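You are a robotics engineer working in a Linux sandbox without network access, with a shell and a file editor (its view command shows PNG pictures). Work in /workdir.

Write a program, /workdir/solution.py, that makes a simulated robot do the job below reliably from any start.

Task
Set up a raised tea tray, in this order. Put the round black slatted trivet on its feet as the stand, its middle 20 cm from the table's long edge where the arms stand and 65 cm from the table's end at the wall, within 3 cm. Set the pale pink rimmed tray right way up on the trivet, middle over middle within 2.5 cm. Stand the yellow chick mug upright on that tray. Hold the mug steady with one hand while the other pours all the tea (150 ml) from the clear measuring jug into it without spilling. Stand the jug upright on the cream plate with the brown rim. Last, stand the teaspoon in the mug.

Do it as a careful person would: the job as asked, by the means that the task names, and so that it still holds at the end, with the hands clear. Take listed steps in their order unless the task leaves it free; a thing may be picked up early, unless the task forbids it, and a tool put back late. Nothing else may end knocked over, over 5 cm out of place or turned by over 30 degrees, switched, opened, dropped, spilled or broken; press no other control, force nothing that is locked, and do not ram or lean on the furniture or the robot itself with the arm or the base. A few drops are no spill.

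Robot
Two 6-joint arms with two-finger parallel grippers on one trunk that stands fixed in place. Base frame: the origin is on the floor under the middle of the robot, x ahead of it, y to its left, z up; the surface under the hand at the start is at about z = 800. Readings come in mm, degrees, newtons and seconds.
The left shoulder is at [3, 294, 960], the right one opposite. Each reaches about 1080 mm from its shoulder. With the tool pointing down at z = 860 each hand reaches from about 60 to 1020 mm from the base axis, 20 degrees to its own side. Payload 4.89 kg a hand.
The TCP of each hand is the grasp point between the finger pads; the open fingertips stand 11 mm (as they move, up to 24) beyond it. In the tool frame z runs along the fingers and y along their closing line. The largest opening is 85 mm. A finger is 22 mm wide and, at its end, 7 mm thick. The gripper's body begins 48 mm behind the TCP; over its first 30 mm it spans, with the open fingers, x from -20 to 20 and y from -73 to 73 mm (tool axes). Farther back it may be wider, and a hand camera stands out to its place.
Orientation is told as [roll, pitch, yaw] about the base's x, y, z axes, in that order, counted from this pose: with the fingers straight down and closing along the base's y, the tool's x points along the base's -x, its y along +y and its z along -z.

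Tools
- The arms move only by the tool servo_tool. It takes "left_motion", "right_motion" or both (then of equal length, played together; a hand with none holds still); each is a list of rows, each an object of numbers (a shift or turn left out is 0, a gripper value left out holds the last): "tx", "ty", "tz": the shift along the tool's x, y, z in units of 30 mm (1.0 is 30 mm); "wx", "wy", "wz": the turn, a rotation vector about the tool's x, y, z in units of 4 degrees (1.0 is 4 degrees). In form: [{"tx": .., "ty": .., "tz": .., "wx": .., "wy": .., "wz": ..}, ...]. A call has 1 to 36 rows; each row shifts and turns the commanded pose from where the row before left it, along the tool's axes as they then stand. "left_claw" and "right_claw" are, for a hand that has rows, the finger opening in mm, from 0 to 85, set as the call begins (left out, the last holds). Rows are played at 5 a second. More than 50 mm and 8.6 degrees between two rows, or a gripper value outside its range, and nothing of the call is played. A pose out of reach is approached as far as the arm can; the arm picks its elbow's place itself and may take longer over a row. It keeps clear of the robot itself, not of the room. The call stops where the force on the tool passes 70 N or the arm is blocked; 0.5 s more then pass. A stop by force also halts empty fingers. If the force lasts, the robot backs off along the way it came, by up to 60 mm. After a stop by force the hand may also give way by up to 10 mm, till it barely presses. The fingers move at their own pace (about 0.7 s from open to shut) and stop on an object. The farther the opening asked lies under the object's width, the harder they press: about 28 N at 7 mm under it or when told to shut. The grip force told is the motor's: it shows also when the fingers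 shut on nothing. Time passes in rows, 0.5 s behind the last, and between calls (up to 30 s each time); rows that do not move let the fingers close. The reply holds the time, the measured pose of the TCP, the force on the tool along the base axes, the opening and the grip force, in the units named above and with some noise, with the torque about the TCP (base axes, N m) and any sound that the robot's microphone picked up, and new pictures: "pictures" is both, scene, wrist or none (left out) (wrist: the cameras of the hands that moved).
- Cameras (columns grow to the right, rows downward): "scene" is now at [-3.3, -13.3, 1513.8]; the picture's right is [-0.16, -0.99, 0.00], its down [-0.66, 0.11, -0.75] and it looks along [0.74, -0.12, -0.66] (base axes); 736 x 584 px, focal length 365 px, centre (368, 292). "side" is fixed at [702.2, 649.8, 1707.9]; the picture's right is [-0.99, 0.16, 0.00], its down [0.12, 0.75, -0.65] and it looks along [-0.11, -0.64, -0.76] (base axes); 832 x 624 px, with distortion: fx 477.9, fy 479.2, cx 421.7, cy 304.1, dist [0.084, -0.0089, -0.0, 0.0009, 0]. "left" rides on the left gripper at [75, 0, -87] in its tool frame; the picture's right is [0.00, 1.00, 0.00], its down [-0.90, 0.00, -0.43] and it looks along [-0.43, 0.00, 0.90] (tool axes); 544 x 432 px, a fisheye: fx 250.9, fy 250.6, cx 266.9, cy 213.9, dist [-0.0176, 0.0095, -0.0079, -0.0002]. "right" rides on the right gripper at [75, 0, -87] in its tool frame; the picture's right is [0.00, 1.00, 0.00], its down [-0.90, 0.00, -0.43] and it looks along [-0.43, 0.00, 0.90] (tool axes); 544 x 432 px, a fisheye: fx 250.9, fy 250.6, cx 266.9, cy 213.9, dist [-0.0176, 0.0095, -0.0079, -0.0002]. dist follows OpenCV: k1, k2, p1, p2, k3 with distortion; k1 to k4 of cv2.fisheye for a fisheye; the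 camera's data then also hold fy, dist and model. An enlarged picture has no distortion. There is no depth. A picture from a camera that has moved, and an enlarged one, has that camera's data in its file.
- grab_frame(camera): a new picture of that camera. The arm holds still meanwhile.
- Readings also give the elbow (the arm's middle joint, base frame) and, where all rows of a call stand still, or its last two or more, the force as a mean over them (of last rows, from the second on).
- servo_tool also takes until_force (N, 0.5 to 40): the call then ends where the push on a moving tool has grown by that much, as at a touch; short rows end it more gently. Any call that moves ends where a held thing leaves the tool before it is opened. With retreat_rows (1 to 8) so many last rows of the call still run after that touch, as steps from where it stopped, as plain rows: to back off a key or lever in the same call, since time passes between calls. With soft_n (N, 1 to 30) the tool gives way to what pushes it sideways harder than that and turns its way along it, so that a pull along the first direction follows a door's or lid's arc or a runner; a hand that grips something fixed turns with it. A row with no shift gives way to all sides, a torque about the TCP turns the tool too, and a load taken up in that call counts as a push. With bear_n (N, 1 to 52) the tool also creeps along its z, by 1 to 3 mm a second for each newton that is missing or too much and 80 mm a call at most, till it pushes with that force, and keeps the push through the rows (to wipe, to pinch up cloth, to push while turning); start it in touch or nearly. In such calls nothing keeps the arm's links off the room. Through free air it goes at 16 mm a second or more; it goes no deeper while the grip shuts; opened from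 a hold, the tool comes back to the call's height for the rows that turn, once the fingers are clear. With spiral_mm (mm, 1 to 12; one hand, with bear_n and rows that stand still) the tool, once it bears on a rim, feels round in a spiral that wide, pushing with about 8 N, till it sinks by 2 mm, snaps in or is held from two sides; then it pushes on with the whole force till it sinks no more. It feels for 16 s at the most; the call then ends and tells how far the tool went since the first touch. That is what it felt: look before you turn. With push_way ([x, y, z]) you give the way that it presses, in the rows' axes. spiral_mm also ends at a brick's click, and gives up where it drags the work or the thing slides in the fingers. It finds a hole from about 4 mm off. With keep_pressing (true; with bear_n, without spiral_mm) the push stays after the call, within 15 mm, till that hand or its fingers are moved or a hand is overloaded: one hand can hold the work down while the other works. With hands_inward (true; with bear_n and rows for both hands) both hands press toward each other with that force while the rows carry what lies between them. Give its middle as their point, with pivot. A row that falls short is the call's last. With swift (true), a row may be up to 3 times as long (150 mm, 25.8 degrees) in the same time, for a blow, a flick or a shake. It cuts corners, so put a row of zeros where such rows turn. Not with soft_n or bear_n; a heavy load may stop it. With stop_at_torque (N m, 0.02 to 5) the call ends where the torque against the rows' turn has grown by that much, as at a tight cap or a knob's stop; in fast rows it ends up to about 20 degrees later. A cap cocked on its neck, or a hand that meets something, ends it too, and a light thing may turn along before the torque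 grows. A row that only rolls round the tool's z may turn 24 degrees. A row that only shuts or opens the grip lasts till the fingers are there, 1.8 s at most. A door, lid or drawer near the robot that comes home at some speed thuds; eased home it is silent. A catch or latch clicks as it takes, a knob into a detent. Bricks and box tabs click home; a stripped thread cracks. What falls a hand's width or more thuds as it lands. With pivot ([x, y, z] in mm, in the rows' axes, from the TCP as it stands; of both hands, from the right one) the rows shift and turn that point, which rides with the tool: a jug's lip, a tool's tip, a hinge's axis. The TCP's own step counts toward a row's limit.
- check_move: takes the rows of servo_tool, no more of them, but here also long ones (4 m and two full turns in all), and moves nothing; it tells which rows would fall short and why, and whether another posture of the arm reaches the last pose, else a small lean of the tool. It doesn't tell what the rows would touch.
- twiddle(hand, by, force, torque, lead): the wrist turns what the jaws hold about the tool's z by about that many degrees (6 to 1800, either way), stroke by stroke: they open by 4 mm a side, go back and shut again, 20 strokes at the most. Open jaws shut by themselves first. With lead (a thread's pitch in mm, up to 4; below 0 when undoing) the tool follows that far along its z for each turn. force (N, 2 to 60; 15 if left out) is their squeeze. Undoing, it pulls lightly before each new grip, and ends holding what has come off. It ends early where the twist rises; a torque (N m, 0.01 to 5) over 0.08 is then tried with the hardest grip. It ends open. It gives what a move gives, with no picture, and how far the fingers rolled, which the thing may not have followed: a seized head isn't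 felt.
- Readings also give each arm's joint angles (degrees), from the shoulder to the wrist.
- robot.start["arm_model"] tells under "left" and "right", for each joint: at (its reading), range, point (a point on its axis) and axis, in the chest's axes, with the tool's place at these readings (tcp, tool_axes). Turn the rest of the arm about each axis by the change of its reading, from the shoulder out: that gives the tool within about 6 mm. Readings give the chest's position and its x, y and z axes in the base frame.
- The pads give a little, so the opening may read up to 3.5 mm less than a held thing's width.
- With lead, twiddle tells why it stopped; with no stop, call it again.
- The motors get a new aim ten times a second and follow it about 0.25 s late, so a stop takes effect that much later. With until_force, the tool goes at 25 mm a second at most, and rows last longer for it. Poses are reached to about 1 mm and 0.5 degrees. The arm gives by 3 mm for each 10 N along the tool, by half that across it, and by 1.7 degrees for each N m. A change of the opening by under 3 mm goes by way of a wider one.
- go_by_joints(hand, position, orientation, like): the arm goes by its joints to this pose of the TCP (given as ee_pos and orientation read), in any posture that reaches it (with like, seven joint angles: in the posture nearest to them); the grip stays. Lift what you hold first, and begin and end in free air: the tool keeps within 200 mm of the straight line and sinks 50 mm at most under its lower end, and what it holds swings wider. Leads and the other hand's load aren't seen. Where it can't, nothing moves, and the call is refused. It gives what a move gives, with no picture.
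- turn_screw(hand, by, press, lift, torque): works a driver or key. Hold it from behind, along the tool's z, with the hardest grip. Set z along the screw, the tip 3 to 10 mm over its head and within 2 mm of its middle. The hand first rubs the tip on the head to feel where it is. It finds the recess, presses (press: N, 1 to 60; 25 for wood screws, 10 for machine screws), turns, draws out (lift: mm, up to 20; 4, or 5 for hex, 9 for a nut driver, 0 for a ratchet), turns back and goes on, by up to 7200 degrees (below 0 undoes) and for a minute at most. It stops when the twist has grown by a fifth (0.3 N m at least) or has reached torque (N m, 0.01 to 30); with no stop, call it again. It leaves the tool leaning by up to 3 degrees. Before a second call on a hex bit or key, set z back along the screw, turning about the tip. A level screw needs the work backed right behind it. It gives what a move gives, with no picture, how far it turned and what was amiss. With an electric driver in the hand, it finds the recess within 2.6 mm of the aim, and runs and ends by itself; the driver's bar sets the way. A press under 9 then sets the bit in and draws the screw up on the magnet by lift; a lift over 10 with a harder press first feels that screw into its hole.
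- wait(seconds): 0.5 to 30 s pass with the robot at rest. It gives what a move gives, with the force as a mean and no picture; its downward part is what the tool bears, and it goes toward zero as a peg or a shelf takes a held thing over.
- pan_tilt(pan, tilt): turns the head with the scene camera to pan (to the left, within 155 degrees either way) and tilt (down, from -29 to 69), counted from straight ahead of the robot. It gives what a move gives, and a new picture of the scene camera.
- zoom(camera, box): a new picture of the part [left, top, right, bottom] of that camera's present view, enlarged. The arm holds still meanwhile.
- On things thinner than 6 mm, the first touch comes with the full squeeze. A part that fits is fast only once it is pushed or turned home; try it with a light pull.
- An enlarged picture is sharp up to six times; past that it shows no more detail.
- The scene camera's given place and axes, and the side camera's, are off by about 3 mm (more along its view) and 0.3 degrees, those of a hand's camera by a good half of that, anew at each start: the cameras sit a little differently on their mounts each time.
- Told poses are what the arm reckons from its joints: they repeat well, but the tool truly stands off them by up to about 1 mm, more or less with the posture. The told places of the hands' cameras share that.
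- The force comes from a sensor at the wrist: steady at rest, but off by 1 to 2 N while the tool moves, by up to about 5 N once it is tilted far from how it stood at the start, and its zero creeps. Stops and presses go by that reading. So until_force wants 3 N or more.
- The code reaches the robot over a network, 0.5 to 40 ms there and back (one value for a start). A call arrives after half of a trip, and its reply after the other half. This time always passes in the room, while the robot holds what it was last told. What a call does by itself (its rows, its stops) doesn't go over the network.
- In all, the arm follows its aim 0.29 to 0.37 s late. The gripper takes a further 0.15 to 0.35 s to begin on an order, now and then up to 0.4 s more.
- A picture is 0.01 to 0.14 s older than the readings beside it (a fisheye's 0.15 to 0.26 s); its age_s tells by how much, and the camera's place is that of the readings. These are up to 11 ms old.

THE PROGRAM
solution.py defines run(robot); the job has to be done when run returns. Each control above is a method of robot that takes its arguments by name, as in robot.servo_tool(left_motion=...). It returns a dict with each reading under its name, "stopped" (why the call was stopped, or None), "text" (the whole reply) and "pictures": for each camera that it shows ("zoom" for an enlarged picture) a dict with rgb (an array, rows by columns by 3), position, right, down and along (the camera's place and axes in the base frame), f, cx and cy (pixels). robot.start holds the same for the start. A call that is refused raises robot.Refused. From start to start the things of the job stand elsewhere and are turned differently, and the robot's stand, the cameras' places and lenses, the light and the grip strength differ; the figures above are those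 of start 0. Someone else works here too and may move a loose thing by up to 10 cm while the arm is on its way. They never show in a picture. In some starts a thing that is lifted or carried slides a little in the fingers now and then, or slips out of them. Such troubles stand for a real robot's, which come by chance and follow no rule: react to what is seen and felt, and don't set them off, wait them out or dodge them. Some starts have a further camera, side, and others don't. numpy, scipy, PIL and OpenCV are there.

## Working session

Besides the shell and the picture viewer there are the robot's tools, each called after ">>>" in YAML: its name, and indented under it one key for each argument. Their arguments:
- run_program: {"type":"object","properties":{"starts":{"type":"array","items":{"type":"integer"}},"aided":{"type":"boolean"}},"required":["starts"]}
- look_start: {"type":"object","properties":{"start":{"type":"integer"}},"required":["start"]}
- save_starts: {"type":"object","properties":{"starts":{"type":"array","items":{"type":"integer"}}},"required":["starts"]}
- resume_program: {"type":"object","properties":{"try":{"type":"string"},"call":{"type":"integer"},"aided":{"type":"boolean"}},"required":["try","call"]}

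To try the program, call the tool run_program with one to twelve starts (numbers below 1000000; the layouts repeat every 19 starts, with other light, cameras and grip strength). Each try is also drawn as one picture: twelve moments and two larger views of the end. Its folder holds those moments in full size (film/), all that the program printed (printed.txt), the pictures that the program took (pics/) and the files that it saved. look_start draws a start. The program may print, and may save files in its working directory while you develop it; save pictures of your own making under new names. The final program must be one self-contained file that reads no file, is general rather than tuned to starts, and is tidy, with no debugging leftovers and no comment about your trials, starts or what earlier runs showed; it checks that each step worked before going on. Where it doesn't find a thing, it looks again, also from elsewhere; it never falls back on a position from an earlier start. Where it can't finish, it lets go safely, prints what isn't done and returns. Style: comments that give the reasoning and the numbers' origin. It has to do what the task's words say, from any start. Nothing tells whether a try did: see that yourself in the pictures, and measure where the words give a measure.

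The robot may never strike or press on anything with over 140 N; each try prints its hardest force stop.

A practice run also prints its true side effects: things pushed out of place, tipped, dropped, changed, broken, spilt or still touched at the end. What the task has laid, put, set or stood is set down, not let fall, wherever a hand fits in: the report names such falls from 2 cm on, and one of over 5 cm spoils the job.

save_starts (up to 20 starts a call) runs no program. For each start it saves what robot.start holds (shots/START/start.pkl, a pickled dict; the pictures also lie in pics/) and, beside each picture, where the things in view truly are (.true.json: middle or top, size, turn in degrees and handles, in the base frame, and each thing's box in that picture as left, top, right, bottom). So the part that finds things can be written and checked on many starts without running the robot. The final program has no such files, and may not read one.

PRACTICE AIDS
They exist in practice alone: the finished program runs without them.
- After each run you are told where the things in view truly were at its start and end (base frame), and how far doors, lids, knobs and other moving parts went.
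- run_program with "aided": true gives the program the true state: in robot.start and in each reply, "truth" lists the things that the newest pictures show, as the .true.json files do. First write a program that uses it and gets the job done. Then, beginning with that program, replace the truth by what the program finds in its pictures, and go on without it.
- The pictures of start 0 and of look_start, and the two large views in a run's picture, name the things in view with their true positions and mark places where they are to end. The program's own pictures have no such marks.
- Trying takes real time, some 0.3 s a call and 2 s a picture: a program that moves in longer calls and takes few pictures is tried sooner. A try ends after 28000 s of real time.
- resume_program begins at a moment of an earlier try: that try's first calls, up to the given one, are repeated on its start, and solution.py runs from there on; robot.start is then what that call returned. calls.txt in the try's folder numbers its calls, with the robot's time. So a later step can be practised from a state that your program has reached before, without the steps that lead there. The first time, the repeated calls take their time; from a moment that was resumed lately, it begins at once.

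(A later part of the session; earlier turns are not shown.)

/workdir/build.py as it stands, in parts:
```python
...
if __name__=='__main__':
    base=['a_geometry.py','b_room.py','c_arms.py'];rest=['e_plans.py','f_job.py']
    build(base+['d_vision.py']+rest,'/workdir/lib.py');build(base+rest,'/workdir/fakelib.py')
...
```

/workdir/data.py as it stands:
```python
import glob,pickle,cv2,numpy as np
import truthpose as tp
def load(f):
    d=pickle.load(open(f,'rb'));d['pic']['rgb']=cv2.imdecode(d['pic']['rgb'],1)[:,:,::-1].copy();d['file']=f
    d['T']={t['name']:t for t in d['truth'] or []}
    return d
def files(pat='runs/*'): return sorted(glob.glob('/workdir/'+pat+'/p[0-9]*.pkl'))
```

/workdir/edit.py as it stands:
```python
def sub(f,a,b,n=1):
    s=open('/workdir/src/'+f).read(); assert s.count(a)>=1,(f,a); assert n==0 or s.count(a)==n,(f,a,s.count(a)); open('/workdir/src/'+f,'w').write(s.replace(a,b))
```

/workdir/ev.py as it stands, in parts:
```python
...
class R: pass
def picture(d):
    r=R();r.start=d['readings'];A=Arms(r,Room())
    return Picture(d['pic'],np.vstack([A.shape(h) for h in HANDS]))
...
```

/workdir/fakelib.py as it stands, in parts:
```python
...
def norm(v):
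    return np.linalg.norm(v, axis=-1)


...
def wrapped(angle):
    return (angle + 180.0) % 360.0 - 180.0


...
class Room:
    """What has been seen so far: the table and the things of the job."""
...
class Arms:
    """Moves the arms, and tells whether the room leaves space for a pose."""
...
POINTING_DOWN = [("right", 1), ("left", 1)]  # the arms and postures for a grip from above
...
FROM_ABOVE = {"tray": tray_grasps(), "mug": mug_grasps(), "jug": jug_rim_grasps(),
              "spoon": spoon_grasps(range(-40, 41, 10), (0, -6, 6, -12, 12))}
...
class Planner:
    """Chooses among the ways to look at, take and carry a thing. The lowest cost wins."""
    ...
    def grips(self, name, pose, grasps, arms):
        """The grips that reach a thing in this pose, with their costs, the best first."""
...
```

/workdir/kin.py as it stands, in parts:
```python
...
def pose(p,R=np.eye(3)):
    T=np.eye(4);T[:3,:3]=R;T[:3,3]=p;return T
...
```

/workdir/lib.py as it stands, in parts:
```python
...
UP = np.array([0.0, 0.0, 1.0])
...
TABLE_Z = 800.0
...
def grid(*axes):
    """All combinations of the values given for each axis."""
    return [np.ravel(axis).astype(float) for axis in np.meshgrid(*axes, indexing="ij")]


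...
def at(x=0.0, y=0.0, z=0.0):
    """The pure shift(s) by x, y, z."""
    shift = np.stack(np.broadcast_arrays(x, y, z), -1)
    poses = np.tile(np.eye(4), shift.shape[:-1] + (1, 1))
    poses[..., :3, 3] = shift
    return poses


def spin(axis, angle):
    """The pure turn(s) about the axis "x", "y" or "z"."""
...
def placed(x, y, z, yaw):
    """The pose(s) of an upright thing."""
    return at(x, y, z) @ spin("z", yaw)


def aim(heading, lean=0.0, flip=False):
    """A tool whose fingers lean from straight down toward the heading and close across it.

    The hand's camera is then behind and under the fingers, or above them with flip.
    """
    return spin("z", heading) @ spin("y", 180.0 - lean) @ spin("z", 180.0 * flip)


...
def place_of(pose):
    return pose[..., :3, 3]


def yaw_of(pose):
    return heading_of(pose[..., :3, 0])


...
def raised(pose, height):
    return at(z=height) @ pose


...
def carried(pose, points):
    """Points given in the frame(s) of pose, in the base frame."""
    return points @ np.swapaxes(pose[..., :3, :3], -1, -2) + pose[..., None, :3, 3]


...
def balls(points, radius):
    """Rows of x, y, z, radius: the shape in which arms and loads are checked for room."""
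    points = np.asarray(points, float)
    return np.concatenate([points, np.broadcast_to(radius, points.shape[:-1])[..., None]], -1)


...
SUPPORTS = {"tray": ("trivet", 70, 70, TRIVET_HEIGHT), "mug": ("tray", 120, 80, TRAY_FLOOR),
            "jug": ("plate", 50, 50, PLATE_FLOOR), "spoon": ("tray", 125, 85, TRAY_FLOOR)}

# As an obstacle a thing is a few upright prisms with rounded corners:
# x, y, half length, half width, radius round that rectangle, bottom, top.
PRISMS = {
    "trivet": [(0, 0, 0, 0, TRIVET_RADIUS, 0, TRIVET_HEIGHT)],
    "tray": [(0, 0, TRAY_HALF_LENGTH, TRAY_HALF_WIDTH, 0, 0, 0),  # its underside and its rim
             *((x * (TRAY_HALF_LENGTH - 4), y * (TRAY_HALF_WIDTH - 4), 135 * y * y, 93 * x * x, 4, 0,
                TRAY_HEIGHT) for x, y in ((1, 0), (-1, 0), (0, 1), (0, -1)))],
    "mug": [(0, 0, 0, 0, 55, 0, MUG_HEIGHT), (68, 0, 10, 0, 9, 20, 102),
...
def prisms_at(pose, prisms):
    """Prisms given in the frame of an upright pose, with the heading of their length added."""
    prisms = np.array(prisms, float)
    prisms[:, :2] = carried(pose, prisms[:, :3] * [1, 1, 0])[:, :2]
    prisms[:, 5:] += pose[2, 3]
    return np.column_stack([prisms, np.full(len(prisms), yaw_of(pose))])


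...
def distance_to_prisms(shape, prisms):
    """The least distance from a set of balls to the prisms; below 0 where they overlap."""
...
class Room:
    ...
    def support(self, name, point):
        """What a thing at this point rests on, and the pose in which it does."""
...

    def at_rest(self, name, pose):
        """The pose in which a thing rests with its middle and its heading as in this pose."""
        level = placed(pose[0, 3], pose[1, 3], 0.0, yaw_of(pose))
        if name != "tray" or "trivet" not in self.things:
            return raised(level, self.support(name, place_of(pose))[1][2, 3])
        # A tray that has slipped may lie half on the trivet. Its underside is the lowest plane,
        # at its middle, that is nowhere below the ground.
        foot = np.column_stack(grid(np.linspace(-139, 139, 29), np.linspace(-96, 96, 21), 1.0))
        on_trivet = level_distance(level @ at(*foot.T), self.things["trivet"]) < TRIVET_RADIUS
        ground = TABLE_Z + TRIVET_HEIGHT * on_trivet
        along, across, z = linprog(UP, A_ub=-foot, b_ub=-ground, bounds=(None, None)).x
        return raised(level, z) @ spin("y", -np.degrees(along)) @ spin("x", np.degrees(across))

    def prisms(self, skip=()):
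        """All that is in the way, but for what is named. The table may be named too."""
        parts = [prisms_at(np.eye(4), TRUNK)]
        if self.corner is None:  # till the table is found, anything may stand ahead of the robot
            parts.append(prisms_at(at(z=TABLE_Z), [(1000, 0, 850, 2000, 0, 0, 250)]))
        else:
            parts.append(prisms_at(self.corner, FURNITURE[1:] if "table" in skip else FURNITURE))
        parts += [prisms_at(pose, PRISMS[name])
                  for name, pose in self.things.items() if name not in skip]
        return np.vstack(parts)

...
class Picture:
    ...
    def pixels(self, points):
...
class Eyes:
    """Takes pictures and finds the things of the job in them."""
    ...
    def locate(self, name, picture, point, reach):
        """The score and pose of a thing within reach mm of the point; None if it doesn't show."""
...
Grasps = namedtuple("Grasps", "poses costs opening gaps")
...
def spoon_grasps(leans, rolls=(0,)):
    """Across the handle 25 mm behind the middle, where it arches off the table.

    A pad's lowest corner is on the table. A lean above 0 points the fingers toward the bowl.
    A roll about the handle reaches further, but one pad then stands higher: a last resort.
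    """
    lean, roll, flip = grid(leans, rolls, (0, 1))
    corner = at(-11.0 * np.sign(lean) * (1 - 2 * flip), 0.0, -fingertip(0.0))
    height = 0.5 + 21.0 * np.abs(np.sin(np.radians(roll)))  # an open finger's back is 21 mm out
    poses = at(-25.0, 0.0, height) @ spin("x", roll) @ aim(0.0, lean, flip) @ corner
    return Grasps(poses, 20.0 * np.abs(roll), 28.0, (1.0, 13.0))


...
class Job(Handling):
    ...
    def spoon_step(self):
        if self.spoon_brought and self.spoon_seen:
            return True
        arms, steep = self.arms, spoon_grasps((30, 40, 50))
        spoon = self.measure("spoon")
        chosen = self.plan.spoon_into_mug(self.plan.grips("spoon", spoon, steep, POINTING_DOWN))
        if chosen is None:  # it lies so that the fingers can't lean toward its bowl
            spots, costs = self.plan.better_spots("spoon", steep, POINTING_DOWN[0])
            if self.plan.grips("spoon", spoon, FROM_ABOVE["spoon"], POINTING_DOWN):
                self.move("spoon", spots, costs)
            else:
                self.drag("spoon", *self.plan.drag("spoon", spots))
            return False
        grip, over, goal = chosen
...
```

```bash
cd /workdir; cat > e1.py <<'EOF'
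from edit import sub
s=open('src/b_room.py').read()
i=s.index('    def at_rest(');j=s.index('    def prisms(')
s=s[:i]+'''    def at_rest(self, name, pose):
        """The pose in which a thing rests with its middle and its heading as in this pose."""
        level, bearer = placed(pose[0, 3], pose[1, 3], 0.0, yaw_of(pose)), SUPPORTS.get(name, " ")[0]
        if name not in UNDERSIDES or bearer not in self.things:
            return raised(level, self.support(name, place_of(pose))[1][2, 3])
        # One that has slipped may lie half on its bearer. Its underside is then the lowest plane,
        # at its centre of mass, that is nowhere below the ground.
        centre, spots = UNDERSIDES[name]
        ground = np.full(len(spots), TABLE_Z)
        for prism in prisms_at(self.things[bearer], PRISMS[bearer]):
            top = balls(carried(raised(level, prism[6]), spots * [1, 1, 0]), 0.1)
            over = distance_to_prisms(top[:, None], prism[None]) < 0
            ground[over] = np.maximum(ground[over], prism[6])
        along, across, z = linprog([centre, 0.0, 1.0], A_ub=-(spots * [1, 1, 0] + UP),
                                   b_ub=spots[:, 2] - ground, bounds=(None, None)).x
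        return raised(level, z) @ spin("y", -np.degrees(along)) @ spin("x", np.degrees(across))

'''+s[j:]
open('src/b_room.py','w').write(s)
sub('b_room.py','''
# As an obstacle a thing''','''# For the flat ones: how far along x the centre of mass is, and spots of the underside.
UNDERSIDES = {
    "tray": (0.0, np.column_stack(grid(np.linspace(-139, 139, 29), np.linspace(-96, 96, 21), 0.0))),
    "spoon": (28.0, np.array([(x, y, np.interp(x, [-70, -25, 15, 45], [0, 7, 7, 0]))
                              for x in range(-70, 61, 4) for y in (-1, 1)])),
}

# As an obstacle a thing''')
sub('e_plans.py','''    lean, roll, flip = grid(leans, rolls, (0, 1))
''','''    back, lean, roll, flip = grid((25, 50), leans, rolls, (0, 1))
''')
sub('e_plans.py','''    poses = at(-25.0, 0.0, height) @ spin("x", roll) @ aim(0.0, lean, flip) @ corner
    return Grasps(poses, 20.0 * np.abs(roll), 28.0, (1.0, 13.0))''','''    poses = at(-back, 0.0, height) @ spin("x", roll) @ aim(0.0, lean, flip) @ corner
    return Grasps(poses, 20.0 * np.abs(roll) + 8.0 * (back - 25.0), 28.0, (1.0, 13.0))''')
sub('f_job.py','''        arms, steep = self.arms, spoon_grasps((30, 40, 50))
''','''        arms, steep = self.arms, spoon_grasps((30, 40, 50))
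        self.measured.discard("spoon")
''')
EOF
python e1.py; python build.py dev; cat > t49.py <<'EOF'
import pickle,glob,types,re
from lib import *
import truthpose as tp
from ev import *
EOF
sed -n 1,60p ev.py; cat cache.py | head -40; cat truthpose.py
```

```text
import os;os.environ['OMP_NUM_THREADS']='1';os.environ['OPENBLAS_NUM_THREADS']='1'
import data,sys,time,truthpose as tp
from lib import *
cv2.setNumThreads(1)
class R: pass
def picture(d):
    r=R();r.start=d['readings'];A=Arms(r,Room())
    return Picture(d['pic'],np.vstack([A.shape(h) for h in HANDS]))
def truth(d,name):
    t=d['T'].get(tp.NAMES[name]);return None if t is None else placed(*tp.xyzyaw(name,t))
def draw(P,looks,pose,im=None,col=(0,255,0),k=2):
    if im is None:
        im=P.camera['rgb'][:,:,::-1].copy();im[P.hidden]=im[P.hidden]//2+np.uint8([90,0,0]);im=cv2.resize(im,None,fx=k,fy=k,interpolation=cv2.INTER_CUBIC)
    for part in looks.parts:
        u,v=P.pixels(outline(carried(pose,part.points),P.eye)[0])
        for a,b in zip(u,v): cv2.circle(im,(int((a+.5)*k),int((b+.5)*k)),2,col,-1)
    return im
def err(name,pose,T):
    e=wrapped(yaw_of(pose)-yaw_of(T))
    if name=='tray': e=(e+90)%180-90
    if name in('trivet','plate'): e=0
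    return norm((place_of(pose)-place_of(T))[:2]),e
def eyes_for(d,known=True):
    room=Room();d0=data.load(sorted(__import__('glob').glob(d['file'].rsplit('/',1)[0]+'/p*_scene.pkl'))[0]) if 'back table' not in d['T'] else d
    room.corner=at(*tp.corner(d0['T']['back table']),800.)
    if known:
        for n in tp.NAMES:
            T=truth(d,n)
            if T is not None: room.things[n]=T
        if 'tray' in room.things and room.things['tray'][2,3]>810: room.things['trivet']=room.on_table(200,650)
    return Eyes(None,None,room)
import pickle,sys,os
from ev import *
def collect(pred,pat='runs/*'):
    out=[]
    for f in data.files(pat):
        d=pickle.load(open(f,'rb'))
        if d.get('truth') and pred(d): out.append(f)
    return out
import numpy as np
NAMES={'trivet':'trivet','tray':'small tray','mug':'chick mug','jug':'measuring jug','plate':'side plate','spoon':'teaspoon'}
def way(h): return np.array([np.cos(np.radians(h)),np.sin(np.radians(h)),0.])
def xyzyaw(name,t):
    c=np.array(t['centre'],float);y=t['yaw'];c[2]=t['foot_top_z'][0]
    if name=='mug': c=c-10*way(y)-15*way(y-90);y-=77.4
    if name=='jug': c=c-15.5*way(y)
    return (*c,y)
def corner(t): return t['top'][0]-310,t['top'][1]-764
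```

```bash
cd /workdir; cat > t49.py <<'EOF'
import pickle,glob,types,re
from ev import *
import data
for run in sorted(glob.glob('runs/035_*')):
    seen={}
    for f in sorted(glob.glob(run+'/p*.pkl')):
        d=pickle.load(open(f,'rb'))
        if d['note'][0]!='spoon' or 'look_down' not in d['where'] or 'spoon' not in d['where'].split('>')[0]: continue
        t=[t for t in d['truth'] if t['name']=='teaspoon']
        if not t: continue
        t=t[0];c=np.array(t['centre'],float)
        if norm(c[:2]-place_of(d['state']['things']['tray'])[:2])>215: continue
        d=data.load(f);P=picture(d)
        u,v=P.pixels(c[None]);
        if not(130<u[0]<410 and 60<v[0]<290): continue
        key=tuple(c)
        seen[key]=seen.get(key,0)+1
        if seen[key]>2: continue
        room=Room();room.corner=d['state']['corner'];room.things.update(d['state']['things']);room.jug_emptied=True
        room.things.pop('spoon',None)
        E=Eyes(None,None,room);r=E.locate('spoon',P,np.r_[c[:2],800.],220.)
        txt=f"{f[9:]} true {np.round(c-place_of(room.things['tray']))} yaw {t['yaw']} tilt {t['tilt']} z {t['foot_top_z']}"
        if r:
            pose=r[1];m=carried(pose,np.array([[0,0,7.]]))[0]
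            room.things['spoon']=pose
            rb=R();rb.start=d['readings'];plan=Planner(Arms(rb,room),room)
            g=plan.grips('spoon',pose,FROM_ABOVE['spoon'],POINTING_DOWN);g2=plan.grips('spoon',pose,spoon_grasps((30,40,50)),POINTING_DOWN)
            txt+=f" | {r[0]:.2f} err {np.round(m-c)} {wrapped(yaw_of(pose)-t['yaw']):.0f} pitch {np.degrees(np.arcsin(-pose[2,0])):.0f} grips {len(g)} steep {len(g2)}"
        print(txt,flush=True)
EOF
python t49.py
```

```text
start0/p173_right.pkl true [ 100. -102.   19.] yaw 166.0 tilt 11 z [816.0, 857.0]
start0/p182_right.pkl true [ 100. -102.   19.] yaw 166.0 tilt 11 z [816.0, 857.0] | 0.40 err [ 1. -0.  2.] 2 pitch 14 grips 161 steep 4
start0/p240_left.pkl true [-173.  -47.  -10.] yaw -2.0 tilt 176 z [797.0, 819.0]
start0/p242_left.pkl true [-173.  -47.  -10.] yaw -2.0 tilt 176 z [797.0, 819.0]
start1/p180_right.pkl true [ 159. -127.  -11.] yaw -155.0 tilt 5 z [799.0, 815.0]
start1/p182_right.pkl true [ 159. -127.  -11.] yaw -155.0 tilt 5 z [799.0, 815.0] | 0.40 err [17.  9.  0.] 0 pitch -0 grips 81 steep 0
start1/p222_left.pkl true [ 15. -53.  69.] yaw -49.0 tilt 104 z [817.0, 958.0]
start1/p231_left.pkl true [ 15. -53.  69.] yaw -49.0 tilt 104 z [817.0, 958.0]
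start1/p597_right.pkl true [ 24. -87.  50.] yaw -68.0 tilt 141 z [818.0, 918.0]
start1/p606_left.pkl true [ 24. -87.  50.] yaw -68.0 tilt 141 z [818.0, 918.0]
start13/p157_left.pkl true [ 124. -165.  -11.] yaw -126.0 tilt 18 z [796.0, 819.0] | 0.74 err [-1. -5.  0.] 0 pitch -0 grips 192 steep 14
start13/p159_left.pkl true [ 124. -165.  -11.] yaw -126.0 tilt 18 z [796.0, 819.0] | 0.64 err [ 0. -4.  0.] -1 pitch -0 grips 202 steep 14
start17/p169_right.pkl true [  11. -144.   18.] yaw -98.0 tilt 31 z [793.0, 879.0] | 0.45 err [-2. -5. -2.] 1 pitch 34 grips 183 steep 10
start17/p176_right.pkl true [  26. -200.    7.] yaw -109.0 tilt 24 z [792.0, 857.0] | 0.50 err [-1. -3. -1.] -1 pitch 18 grips 212 steep 16
start17/p183_right.pkl true [  26. -200.    7.] yaw -109.0 tilt 24 z [792.0, 857.0] | 0.58 err [ 1. -2. -1.] -3 pitch 18 grips 206 steep 18
start17/p222_right.pkl true [ 41. -44.  48.] yaw -119.0 tilt 40 z [815.0, 916.0]
start17/p224_right.pkl true [ 41. -44.  48.] yaw -119.0 tilt 40 z [815.0, 916.0]
start2/p157_right.pkl true [  61. -165.  -11.] yaw -157.0 tilt 18 z [796.0, 819.0] | 0.49 err [1. 1. 0.] -1 pitch -0 grips 0 steep 0
start2/p159_right.pkl true [  61. -165.  -11.] yaw -157.0 tilt 18 z [796.0, 819.0]
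start2/p240_left.pkl true [ -39. -103.   17.] yaw -18.0 tilt 11 z [816.0, 853.0]
start2/p249_right.pkl true [ -39. -103.   17.] yaw -18.0 tilt 11 z [816.0, 853.0]
start2/p346_right.pkl true [  -1. -107.   10.] yaw -14.0 tilt 13 z [817.0, 839.0]
start2/p348_right.pkl true [  -1. -107.   10.] yaw -14.0 tilt 13 z [817.0, 839.0]
start3/p158_right.pkl true [  20. -160.   19.] yaw 96.0 tilt 10 z [817.0, 857.0] | 0.49 err [-0.  2. 10.] -1 pitch 23 grips 190 steep 16
start3/p167_right.pkl true [  20. -160.   19.] yaw 96.0 tilt 10 z [817.0, 857.0]
start3/p198_right.pkl true [ -74. -106.   15.] yaw 34.0 tilt 173 z [818.0, 849.0]
start3/p207_right.pkl true [ -74. -106.   15.] yaw 34.0 tilt 173 z [818.0, 849.0]
start4/p157_left.pkl true [100. -67.  19.] yaw -137.0 tilt 10 z [817.0, 856.0]
start4/p159_left.pkl true [100. -67.  19.] yaw -137.0 tilt 10 z [817.0, 856.0]
start5/p142_left.pkl true [-62.  53.  63.] yaw -25.0 tilt 55 z [820.0, 942.0]
start5/p151_left.pkl true [-62.  53.  63.] yaw -25.0 tilt 55 z [820.0, 942.0]
start6/p158_left.pkl true [ 90. -24.  19.] yaw -122.0 tilt 13 z [815.0, 858.0]
start6/p167_right.pkl true [ 90. -24.  19.] yaw -122.0 tilt 13 z [815.0, 858.0]
start7/p173_right.pkl true [ 170. -129.  -11.] yaw -130.0 tilt 0 z [800.0, 814.0] | 0.56 err [-0. -3.  0.] -1 pitch -0 grips 226 steep 0
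start7/p175_right.pkl true [ 170. -129.  -11.] yaw -130.0 tilt 0 z [800.0, 814.0] | 0.68 err [-2. -3.  0.] -0 pitch -0 grips 232 steep 0
start7/p214_right.pkl true [ 93. -60.  19.] yaw -133.0 tilt 13 z [816.0, 857.0] | 0.52 err [ 0. -3.  1.] 1 pitch 11 grips 32 steep 5
start7/p223_right.pkl true [ 93. -60.  19.] yaw -133.0 tilt 13 z [816.0, 857.0]
start8/p173_right.pkl true [  97. -149.   19.] yaw 113.0 tilt 11 z [816.0, 857.0]
start8/p175_right.pkl true [  97. -149.   19.] yaw 113.0 tilt 11 z [816.0, 857.0]
start9/p206_right.pkl true [ -17. -158.   19.] yaw 39.0 tilt 10 z [817.0, 857.0]
start9/p215_right.pkl true [ -17. -158.   19.] yaw 39.0 tilt 10 z [817.0, 857.0]
start9/p249_left.pkl true [-25. -98.  73.] yaw -77.0 tilt 132 z [834.0, 949.0]
start9/p258_right.pkl true [-25. -98.  73.] yaw -77.0 tilt 132 z [834.0, 949.0]
```

```bash
cd /workdir; cat > t50.py <<'EOF'
from ev import *
ims=[]
for f in ['0/p173_right','2/p249_right','2/p346_right','3/p167_right','4/p159_left','6/p167_right','8/p175_right','9/p215_right','2/p159_right']:
    d=data.load('runs/035_start'+f+'.pkl');ims.append(d['pic']['rgb'][:,:,::-1])
cv2.imwrite('view/m.png',np.vstack([np.hstack(ims[i:i+3]) for i in (0,3,6)]))
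EOF
python t50.py
```

```text
(no output)
```

View /workdir/view/m.png

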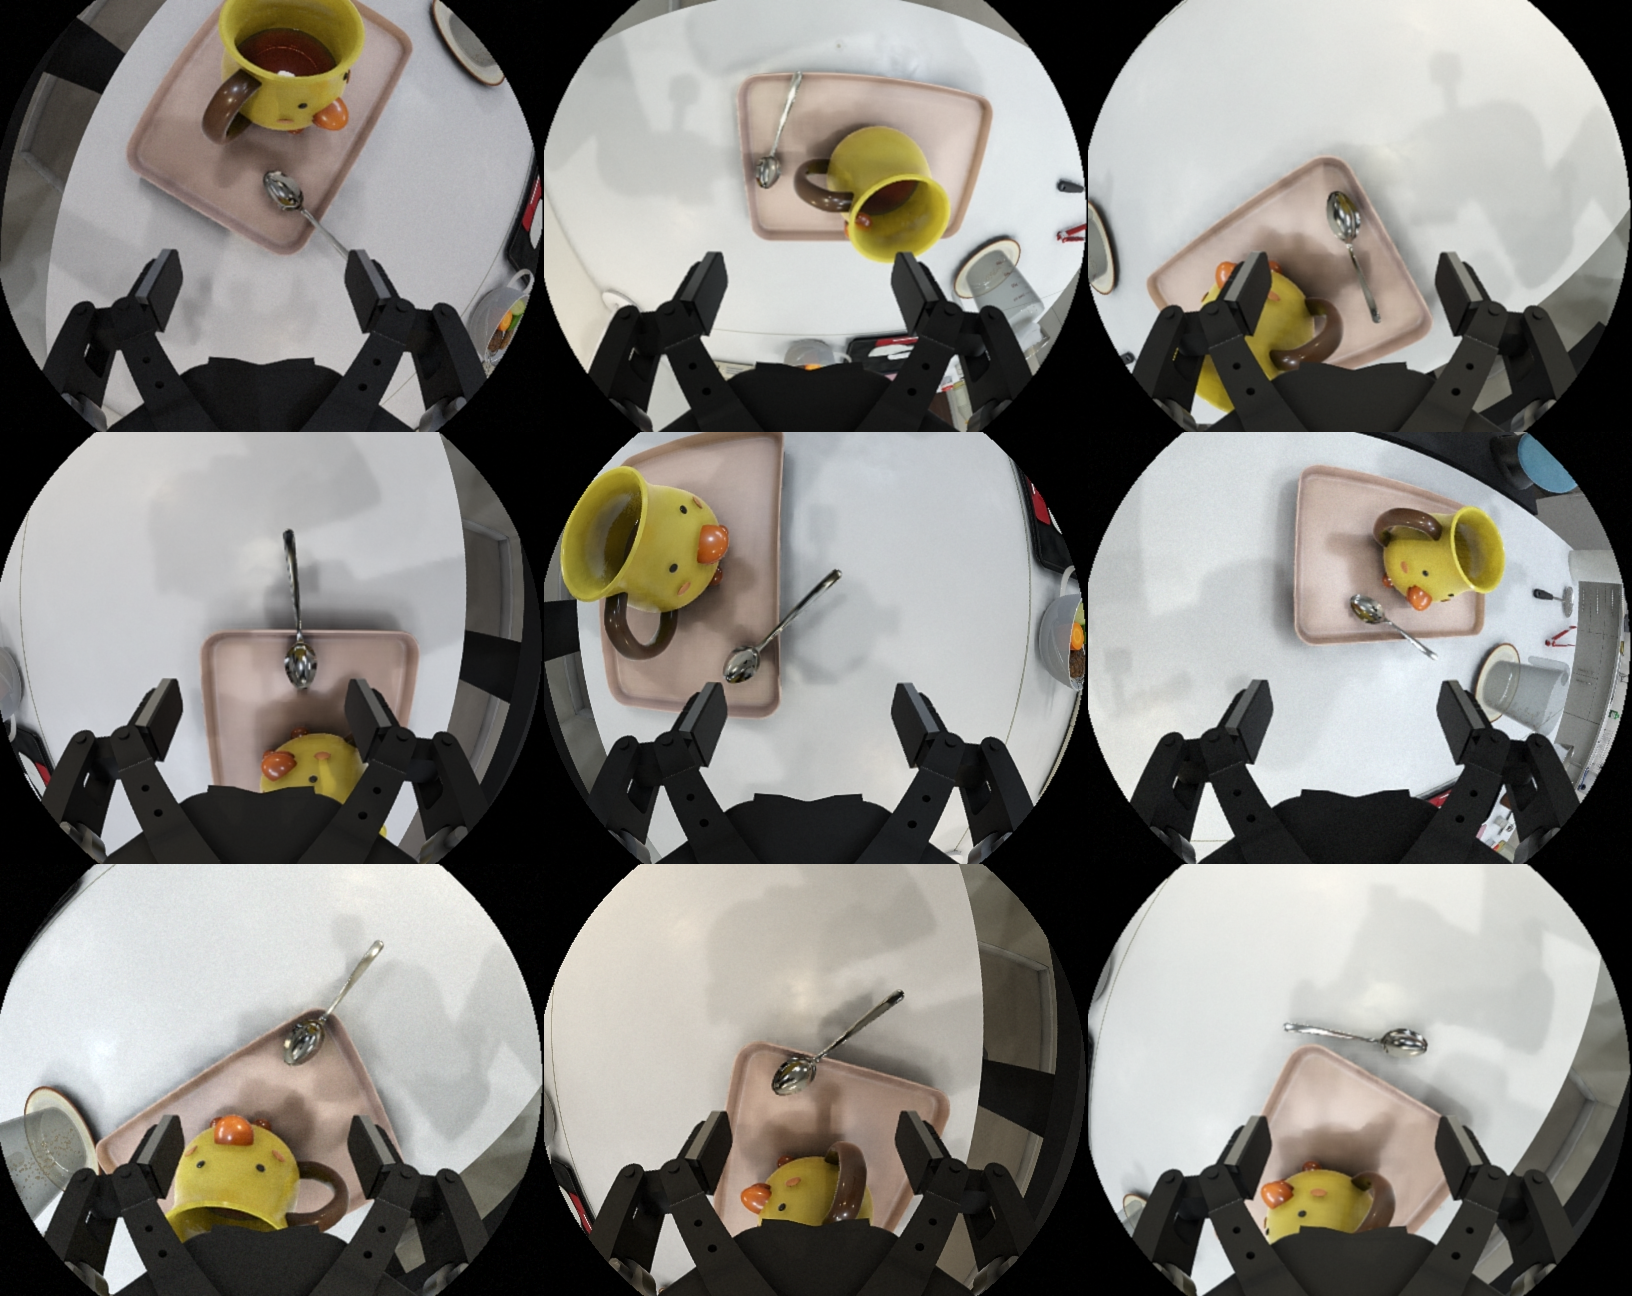

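```bash
cd /workdir; ls; wc -l src/*.py; diff -r src src_c8b | head -500
```

```text
__pycache__
build.py
cache.py
close0.pkl
close1.pkl
data.py
dev.py
e1.py
edit.py
ev.py
f1.txt
f2.txt
fake.py
fakelib.py
fk.sh
good_v1.py
good_v2.py
h0a.txt
h0b.txt
h1a.txt
h1b.txt
held.py
jugs.txt
kin.py
lib.py
lint.py
losses.py
margins.py
mont.py
movers.py
o1.txt
o2.txt
pics
pl0.pkl
pl1.pkl
resume.txt
runs
shots
showrun.py
solution.py
src
src_c6
src_c7
src_c8a
src_c8b
src_old
start0
t10.py
t11.py
t12.py
t13.py
t14.py
t15.py
t16.py
t17.py
t18.py
t19.py
t20.py
t21.py
t22.py
t23.py
t24.py
t25.py
t26.py
t27.py
t28.py
t29.py
t30.py
t31.py
t32.py
t33.py
t34.py
t35.py
t36.py
t37.py
t38.py
t39.py
t40.py
t41.py
t42.py
t43.py
t44.py
t45.py
t46.py
t47.py
t48.py
t49.py
t50.py
t6.py
t7.py
t8.py
t9.py
t_overlay.py
thash.py
tools_truth.py
truthpose.py
view
  268 src/a_geometry.py
  152 src/b_room.py
  221 src/c_arms.py
  329 src/d_vision.py
  325 src/e_plans.py
  450 src/f_job.py
   46 src/x_stub_eyes.py
   88 src/z_dev.py
   24 src/z_fault.py
   24 src/z_fault2.py
   15 src/z_resume.py
 1942 total
diff -r src/b_room.py src_c8b/b_room.py
17,22d16
< # For the flat ones: how far along x the centre of mass is, and spots of the underside.
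< UNDERSIDES = {
<     "tray": (0.0, np.column_stack(grid(np.linspace(-139, 139, 29), np.linspace(-96, 96, 21), 0.0))),
<     "spoon": (28.0, np.array([(x, y, np.interp(x, [-70, -25, 15, 45], [0, 7, 7, 0]))
<                               for x in range(-70, 61, 4) for y in (-1, 1)])),
< }
28,30c22
<     "tray": [(0, 0, TRAY_HALF_LENGTH, TRAY_HALF_WIDTH, 0, 0, 0),  # its underside and its rim
<              *((x * (TRAY_HALF_LENGTH - 4), y * (TRAY_HALF_WIDTH - 4), 135 * y * y, 93 * x * x, 4, 0,
<                 TRAY_HEIGHT) for x, y in ((1, 0), (-1, 0), (0, 1), (0, -1)))],
---
>     "tray": [(0, 0, TRAY_HALF_LENGTH - 15, TRAY_HALF_WIDTH - 15, 15, 0, TRAY_HEIGHT)],
125,126c117,118
<         level, bearer = placed(pose[0, 3], pose[1, 3], 0.0, yaw_of(pose)), SUPPORTS.get(name, " ")[0]
<         if name not in UNDERSIDES or bearer not in self.things:
---
>         level = placed(pose[0, 3], pose[1, 3], 0.0, yaw_of(pose))
>         if name != "tray" or "trivet" not in self.things:
128,137c120,125
<         # One that has slipped may lie half on its bearer. Its underside is then the lowest plane,
<         # at its centre of mass, that is nowhere below the ground.
<         centre, spots = UNDERSIDES[name]
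<         ground = np.full(len(spots), TABLE_Z)
<         for prism in prisms_at(self.things[bearer], PRISMS[bearer]):
<             top = balls(carried(raised(level, prism[6]), spots * [1, 1, 0]), 0.1)
<             over = distance_to_prisms(top[:, None], prism[None]) < 0
<             ground[over] = np.maximum(ground[over], prism[6])
<         along, across, z = linprog([centre, 0.0, 1.0], A_ub=-(spots * [1, 1, 0] + UP),
<                                    b_ub=spots[:, 2] - ground, bounds=(None, None)).x
---
>         # A tray that has slipped may lie half on the trivet. Its underside is the lowest plane,
>         # at its middle, that is nowhere below the ground.
>         foot = np.column_stack(grid(np.linspace(-139, 139, 29), np.linspace(-96, 96, 21), 1.0))
>         on_trivet = level_distance(level @ at(*foot.T), self.things["trivet"]) < TRIVET_RADIUS
>         ground = TABLE_Z + TRIVET_HEIGHT * on_trivet
>         along, across, z = linprog(UP, A_ub=-foot, b_ub=-ground, bounds=(None, None)).x
diff -r src/c_arms.py src_c8b/c_arms.py
134c134
<         self.aimed[hand] = self.tool(hand) if stopped or short or "bear_n" in options else poses[-1]
---
>         self.aimed[hand] = self.tool(hand) if stopped or short else poses[-1]
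diff -r src/e_plans.py src_c8b/e_plans.py
75c75
<     back, lean, roll, flip = grid((25, 50), leans, rolls, (0, 1))
---
>     lean, roll, flip = grid(leans, rolls, (0, 1))
78,79c78,79
<     poses = at(-back, 0.0, height) @ spin("x", roll) @ aim(0.0, lean, flip) @ corner
<     return Grasps(poses, 20.0 * np.abs(roll) + 8.0 * (back - 25.0), 28.0, (1.0, 13.0))
---
>     poses = at(-25.0, 0.0, height) @ spin("x", roll) @ aim(0.0, lean, flip) @ corner
>     return Grasps(poses, 20.0 * np.abs(roll), 28.0, (1.0, 13.0))
274,287d273
<     def drag(self, name, spots):
<         """Where shut fingers can press on a flat thing, and the shift toward the first free spot."""
<         here, touching = self.room.things[name], (name, "table")
<         along, heading, lean = grid((45, -20, -50), HEADINGS[::2], (-45, -20, 20, 45))
<         presses = at(along, 0.0, 6.0) @ aim(heading, lean) @ at(-11.0 * np.sign(lean), 0.0, -fingertip(0.0))
<         grips = self.grips(name, here, Grasps(presses, -0.2 * along, 0.0, None), POINTING_DOWN)
<         for spot, (_, grip) in product(spots[:40], grips[:10]):
<             course = line(here, at(*(80.0 * way(heading_of(place_of(spot) - place_of(here))))) @ here)
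<             room = self.room.clearance(balls_at(course, LOADS[name]), touching)
<             if room.min() > min(room[0], 10.0) - 3.0 and self.arms.path_spare(
<                     grip.hand, grip.posture, course @ grip.pose, 0.0, touching) >= 0:
<                 return grip, course[-1]
<         raise Trouble(f"no fingers reach the {name}")
< 
306c292
<         """The tool's path from a spot where the spoon is turned to its pose over the mug.
---
>         """The tool's stops on the way from where the spoon lay to its pose over the mug.
318,325c304,306
<         arm, touching = (grip.hand, grip.posture), ("spoon",)
<         free = np.flatnonzero(self.arms.spare(*arm, stops, grip.opening, touching).min(0) > 15.0)
<         for i in free[np.argsort(costs[free])][:40]:
<             path = line(*stops[:, i], over)
<             room = self.room.clearance(balls_at(path @ inv(grip.pose), LOADS["spoon"]), touching)
<             if room.min() > 20.0 and self.arms.path_spare(*arm, path, grip.opening, touching) >= 0:
<                 return path
<         return over[None]
---
>         spare = self.arms.spare(grip.hand, grip.posture, stops, grip.opening, ("spoon",)).min(0)
>         costs[spare <= 15.0] = np.inf
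>         return [*stops[:, costs.argmin()], over] if np.isfinite(costs.min()) else [over]
diff -r src/f_job.py src_c8b/f_job.py
222,234d221
<     def drag(self, name, press, end):
<         """Draw a thing out from where no grip fits, under the tips of the shut fingers."""
<         arms, hand, goal = self.arms, press.hand, self.things[name] @ press.pose
<         arms.travel(hand, raised(goal, APPROACH), press.posture)
<         arms.set_fingers(hand, 0.0)
<         self.measured.discard(name)
<         arms.feel(hand, raised(goal, -12.0), 3.0)
<         shift = end @ inv(self.things[name])
<         # Rubber holds it better than the table does, so a light push is enough.
<         arms.go(hand, shift @ arms.aimed[hand], step=5.0, bear_n=4.0, push_way=(-goal[2, :3]).tolist())
<         arms.go(hand, raised(arms.aimed[hand], APPROACH), step=15.0)
<         self.things[name] = end
< 
390d376
<         self.measured.discard("spoon")
394,398c380
<             spots, costs = self.plan.better_spots("spoon", steep, POINTING_DOWN[0])
<             if self.plan.grips("spoon", spoon, FROM_ABOVE["spoon"], POINTING_DOWN):
<                 self.move("spoon", spots, costs)
<             else:
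<                 self.drag("spoon", *self.plan.drag("spoon", spots))
---
>             self.move("spoon", *self.plan.better_spots("spoon", steep, POINTING_DOWN[0]))
407,411c389,391
<         path = self.plan.spoon_way(grip, over)
<         arms.travel(hand, path[0])
<         self.check_grip("spoon", grip)
<         arms.follow(hand, path, step=25.0, turn=5.0)
<         self.check_grip("spoon", grip)
---
>         for stop in self.plan.spoon_way(grip, over):
>             arms.travel(hand, stop)
>             self.check_grip("spoon", grip)
432c412
<     while to_do and rounds[to_do[0]] < 20:
---
>     while to_do and rounds[to_do[0]] < 12:
Only in src: z_fault2.py
Only in src: z_resume.py
```

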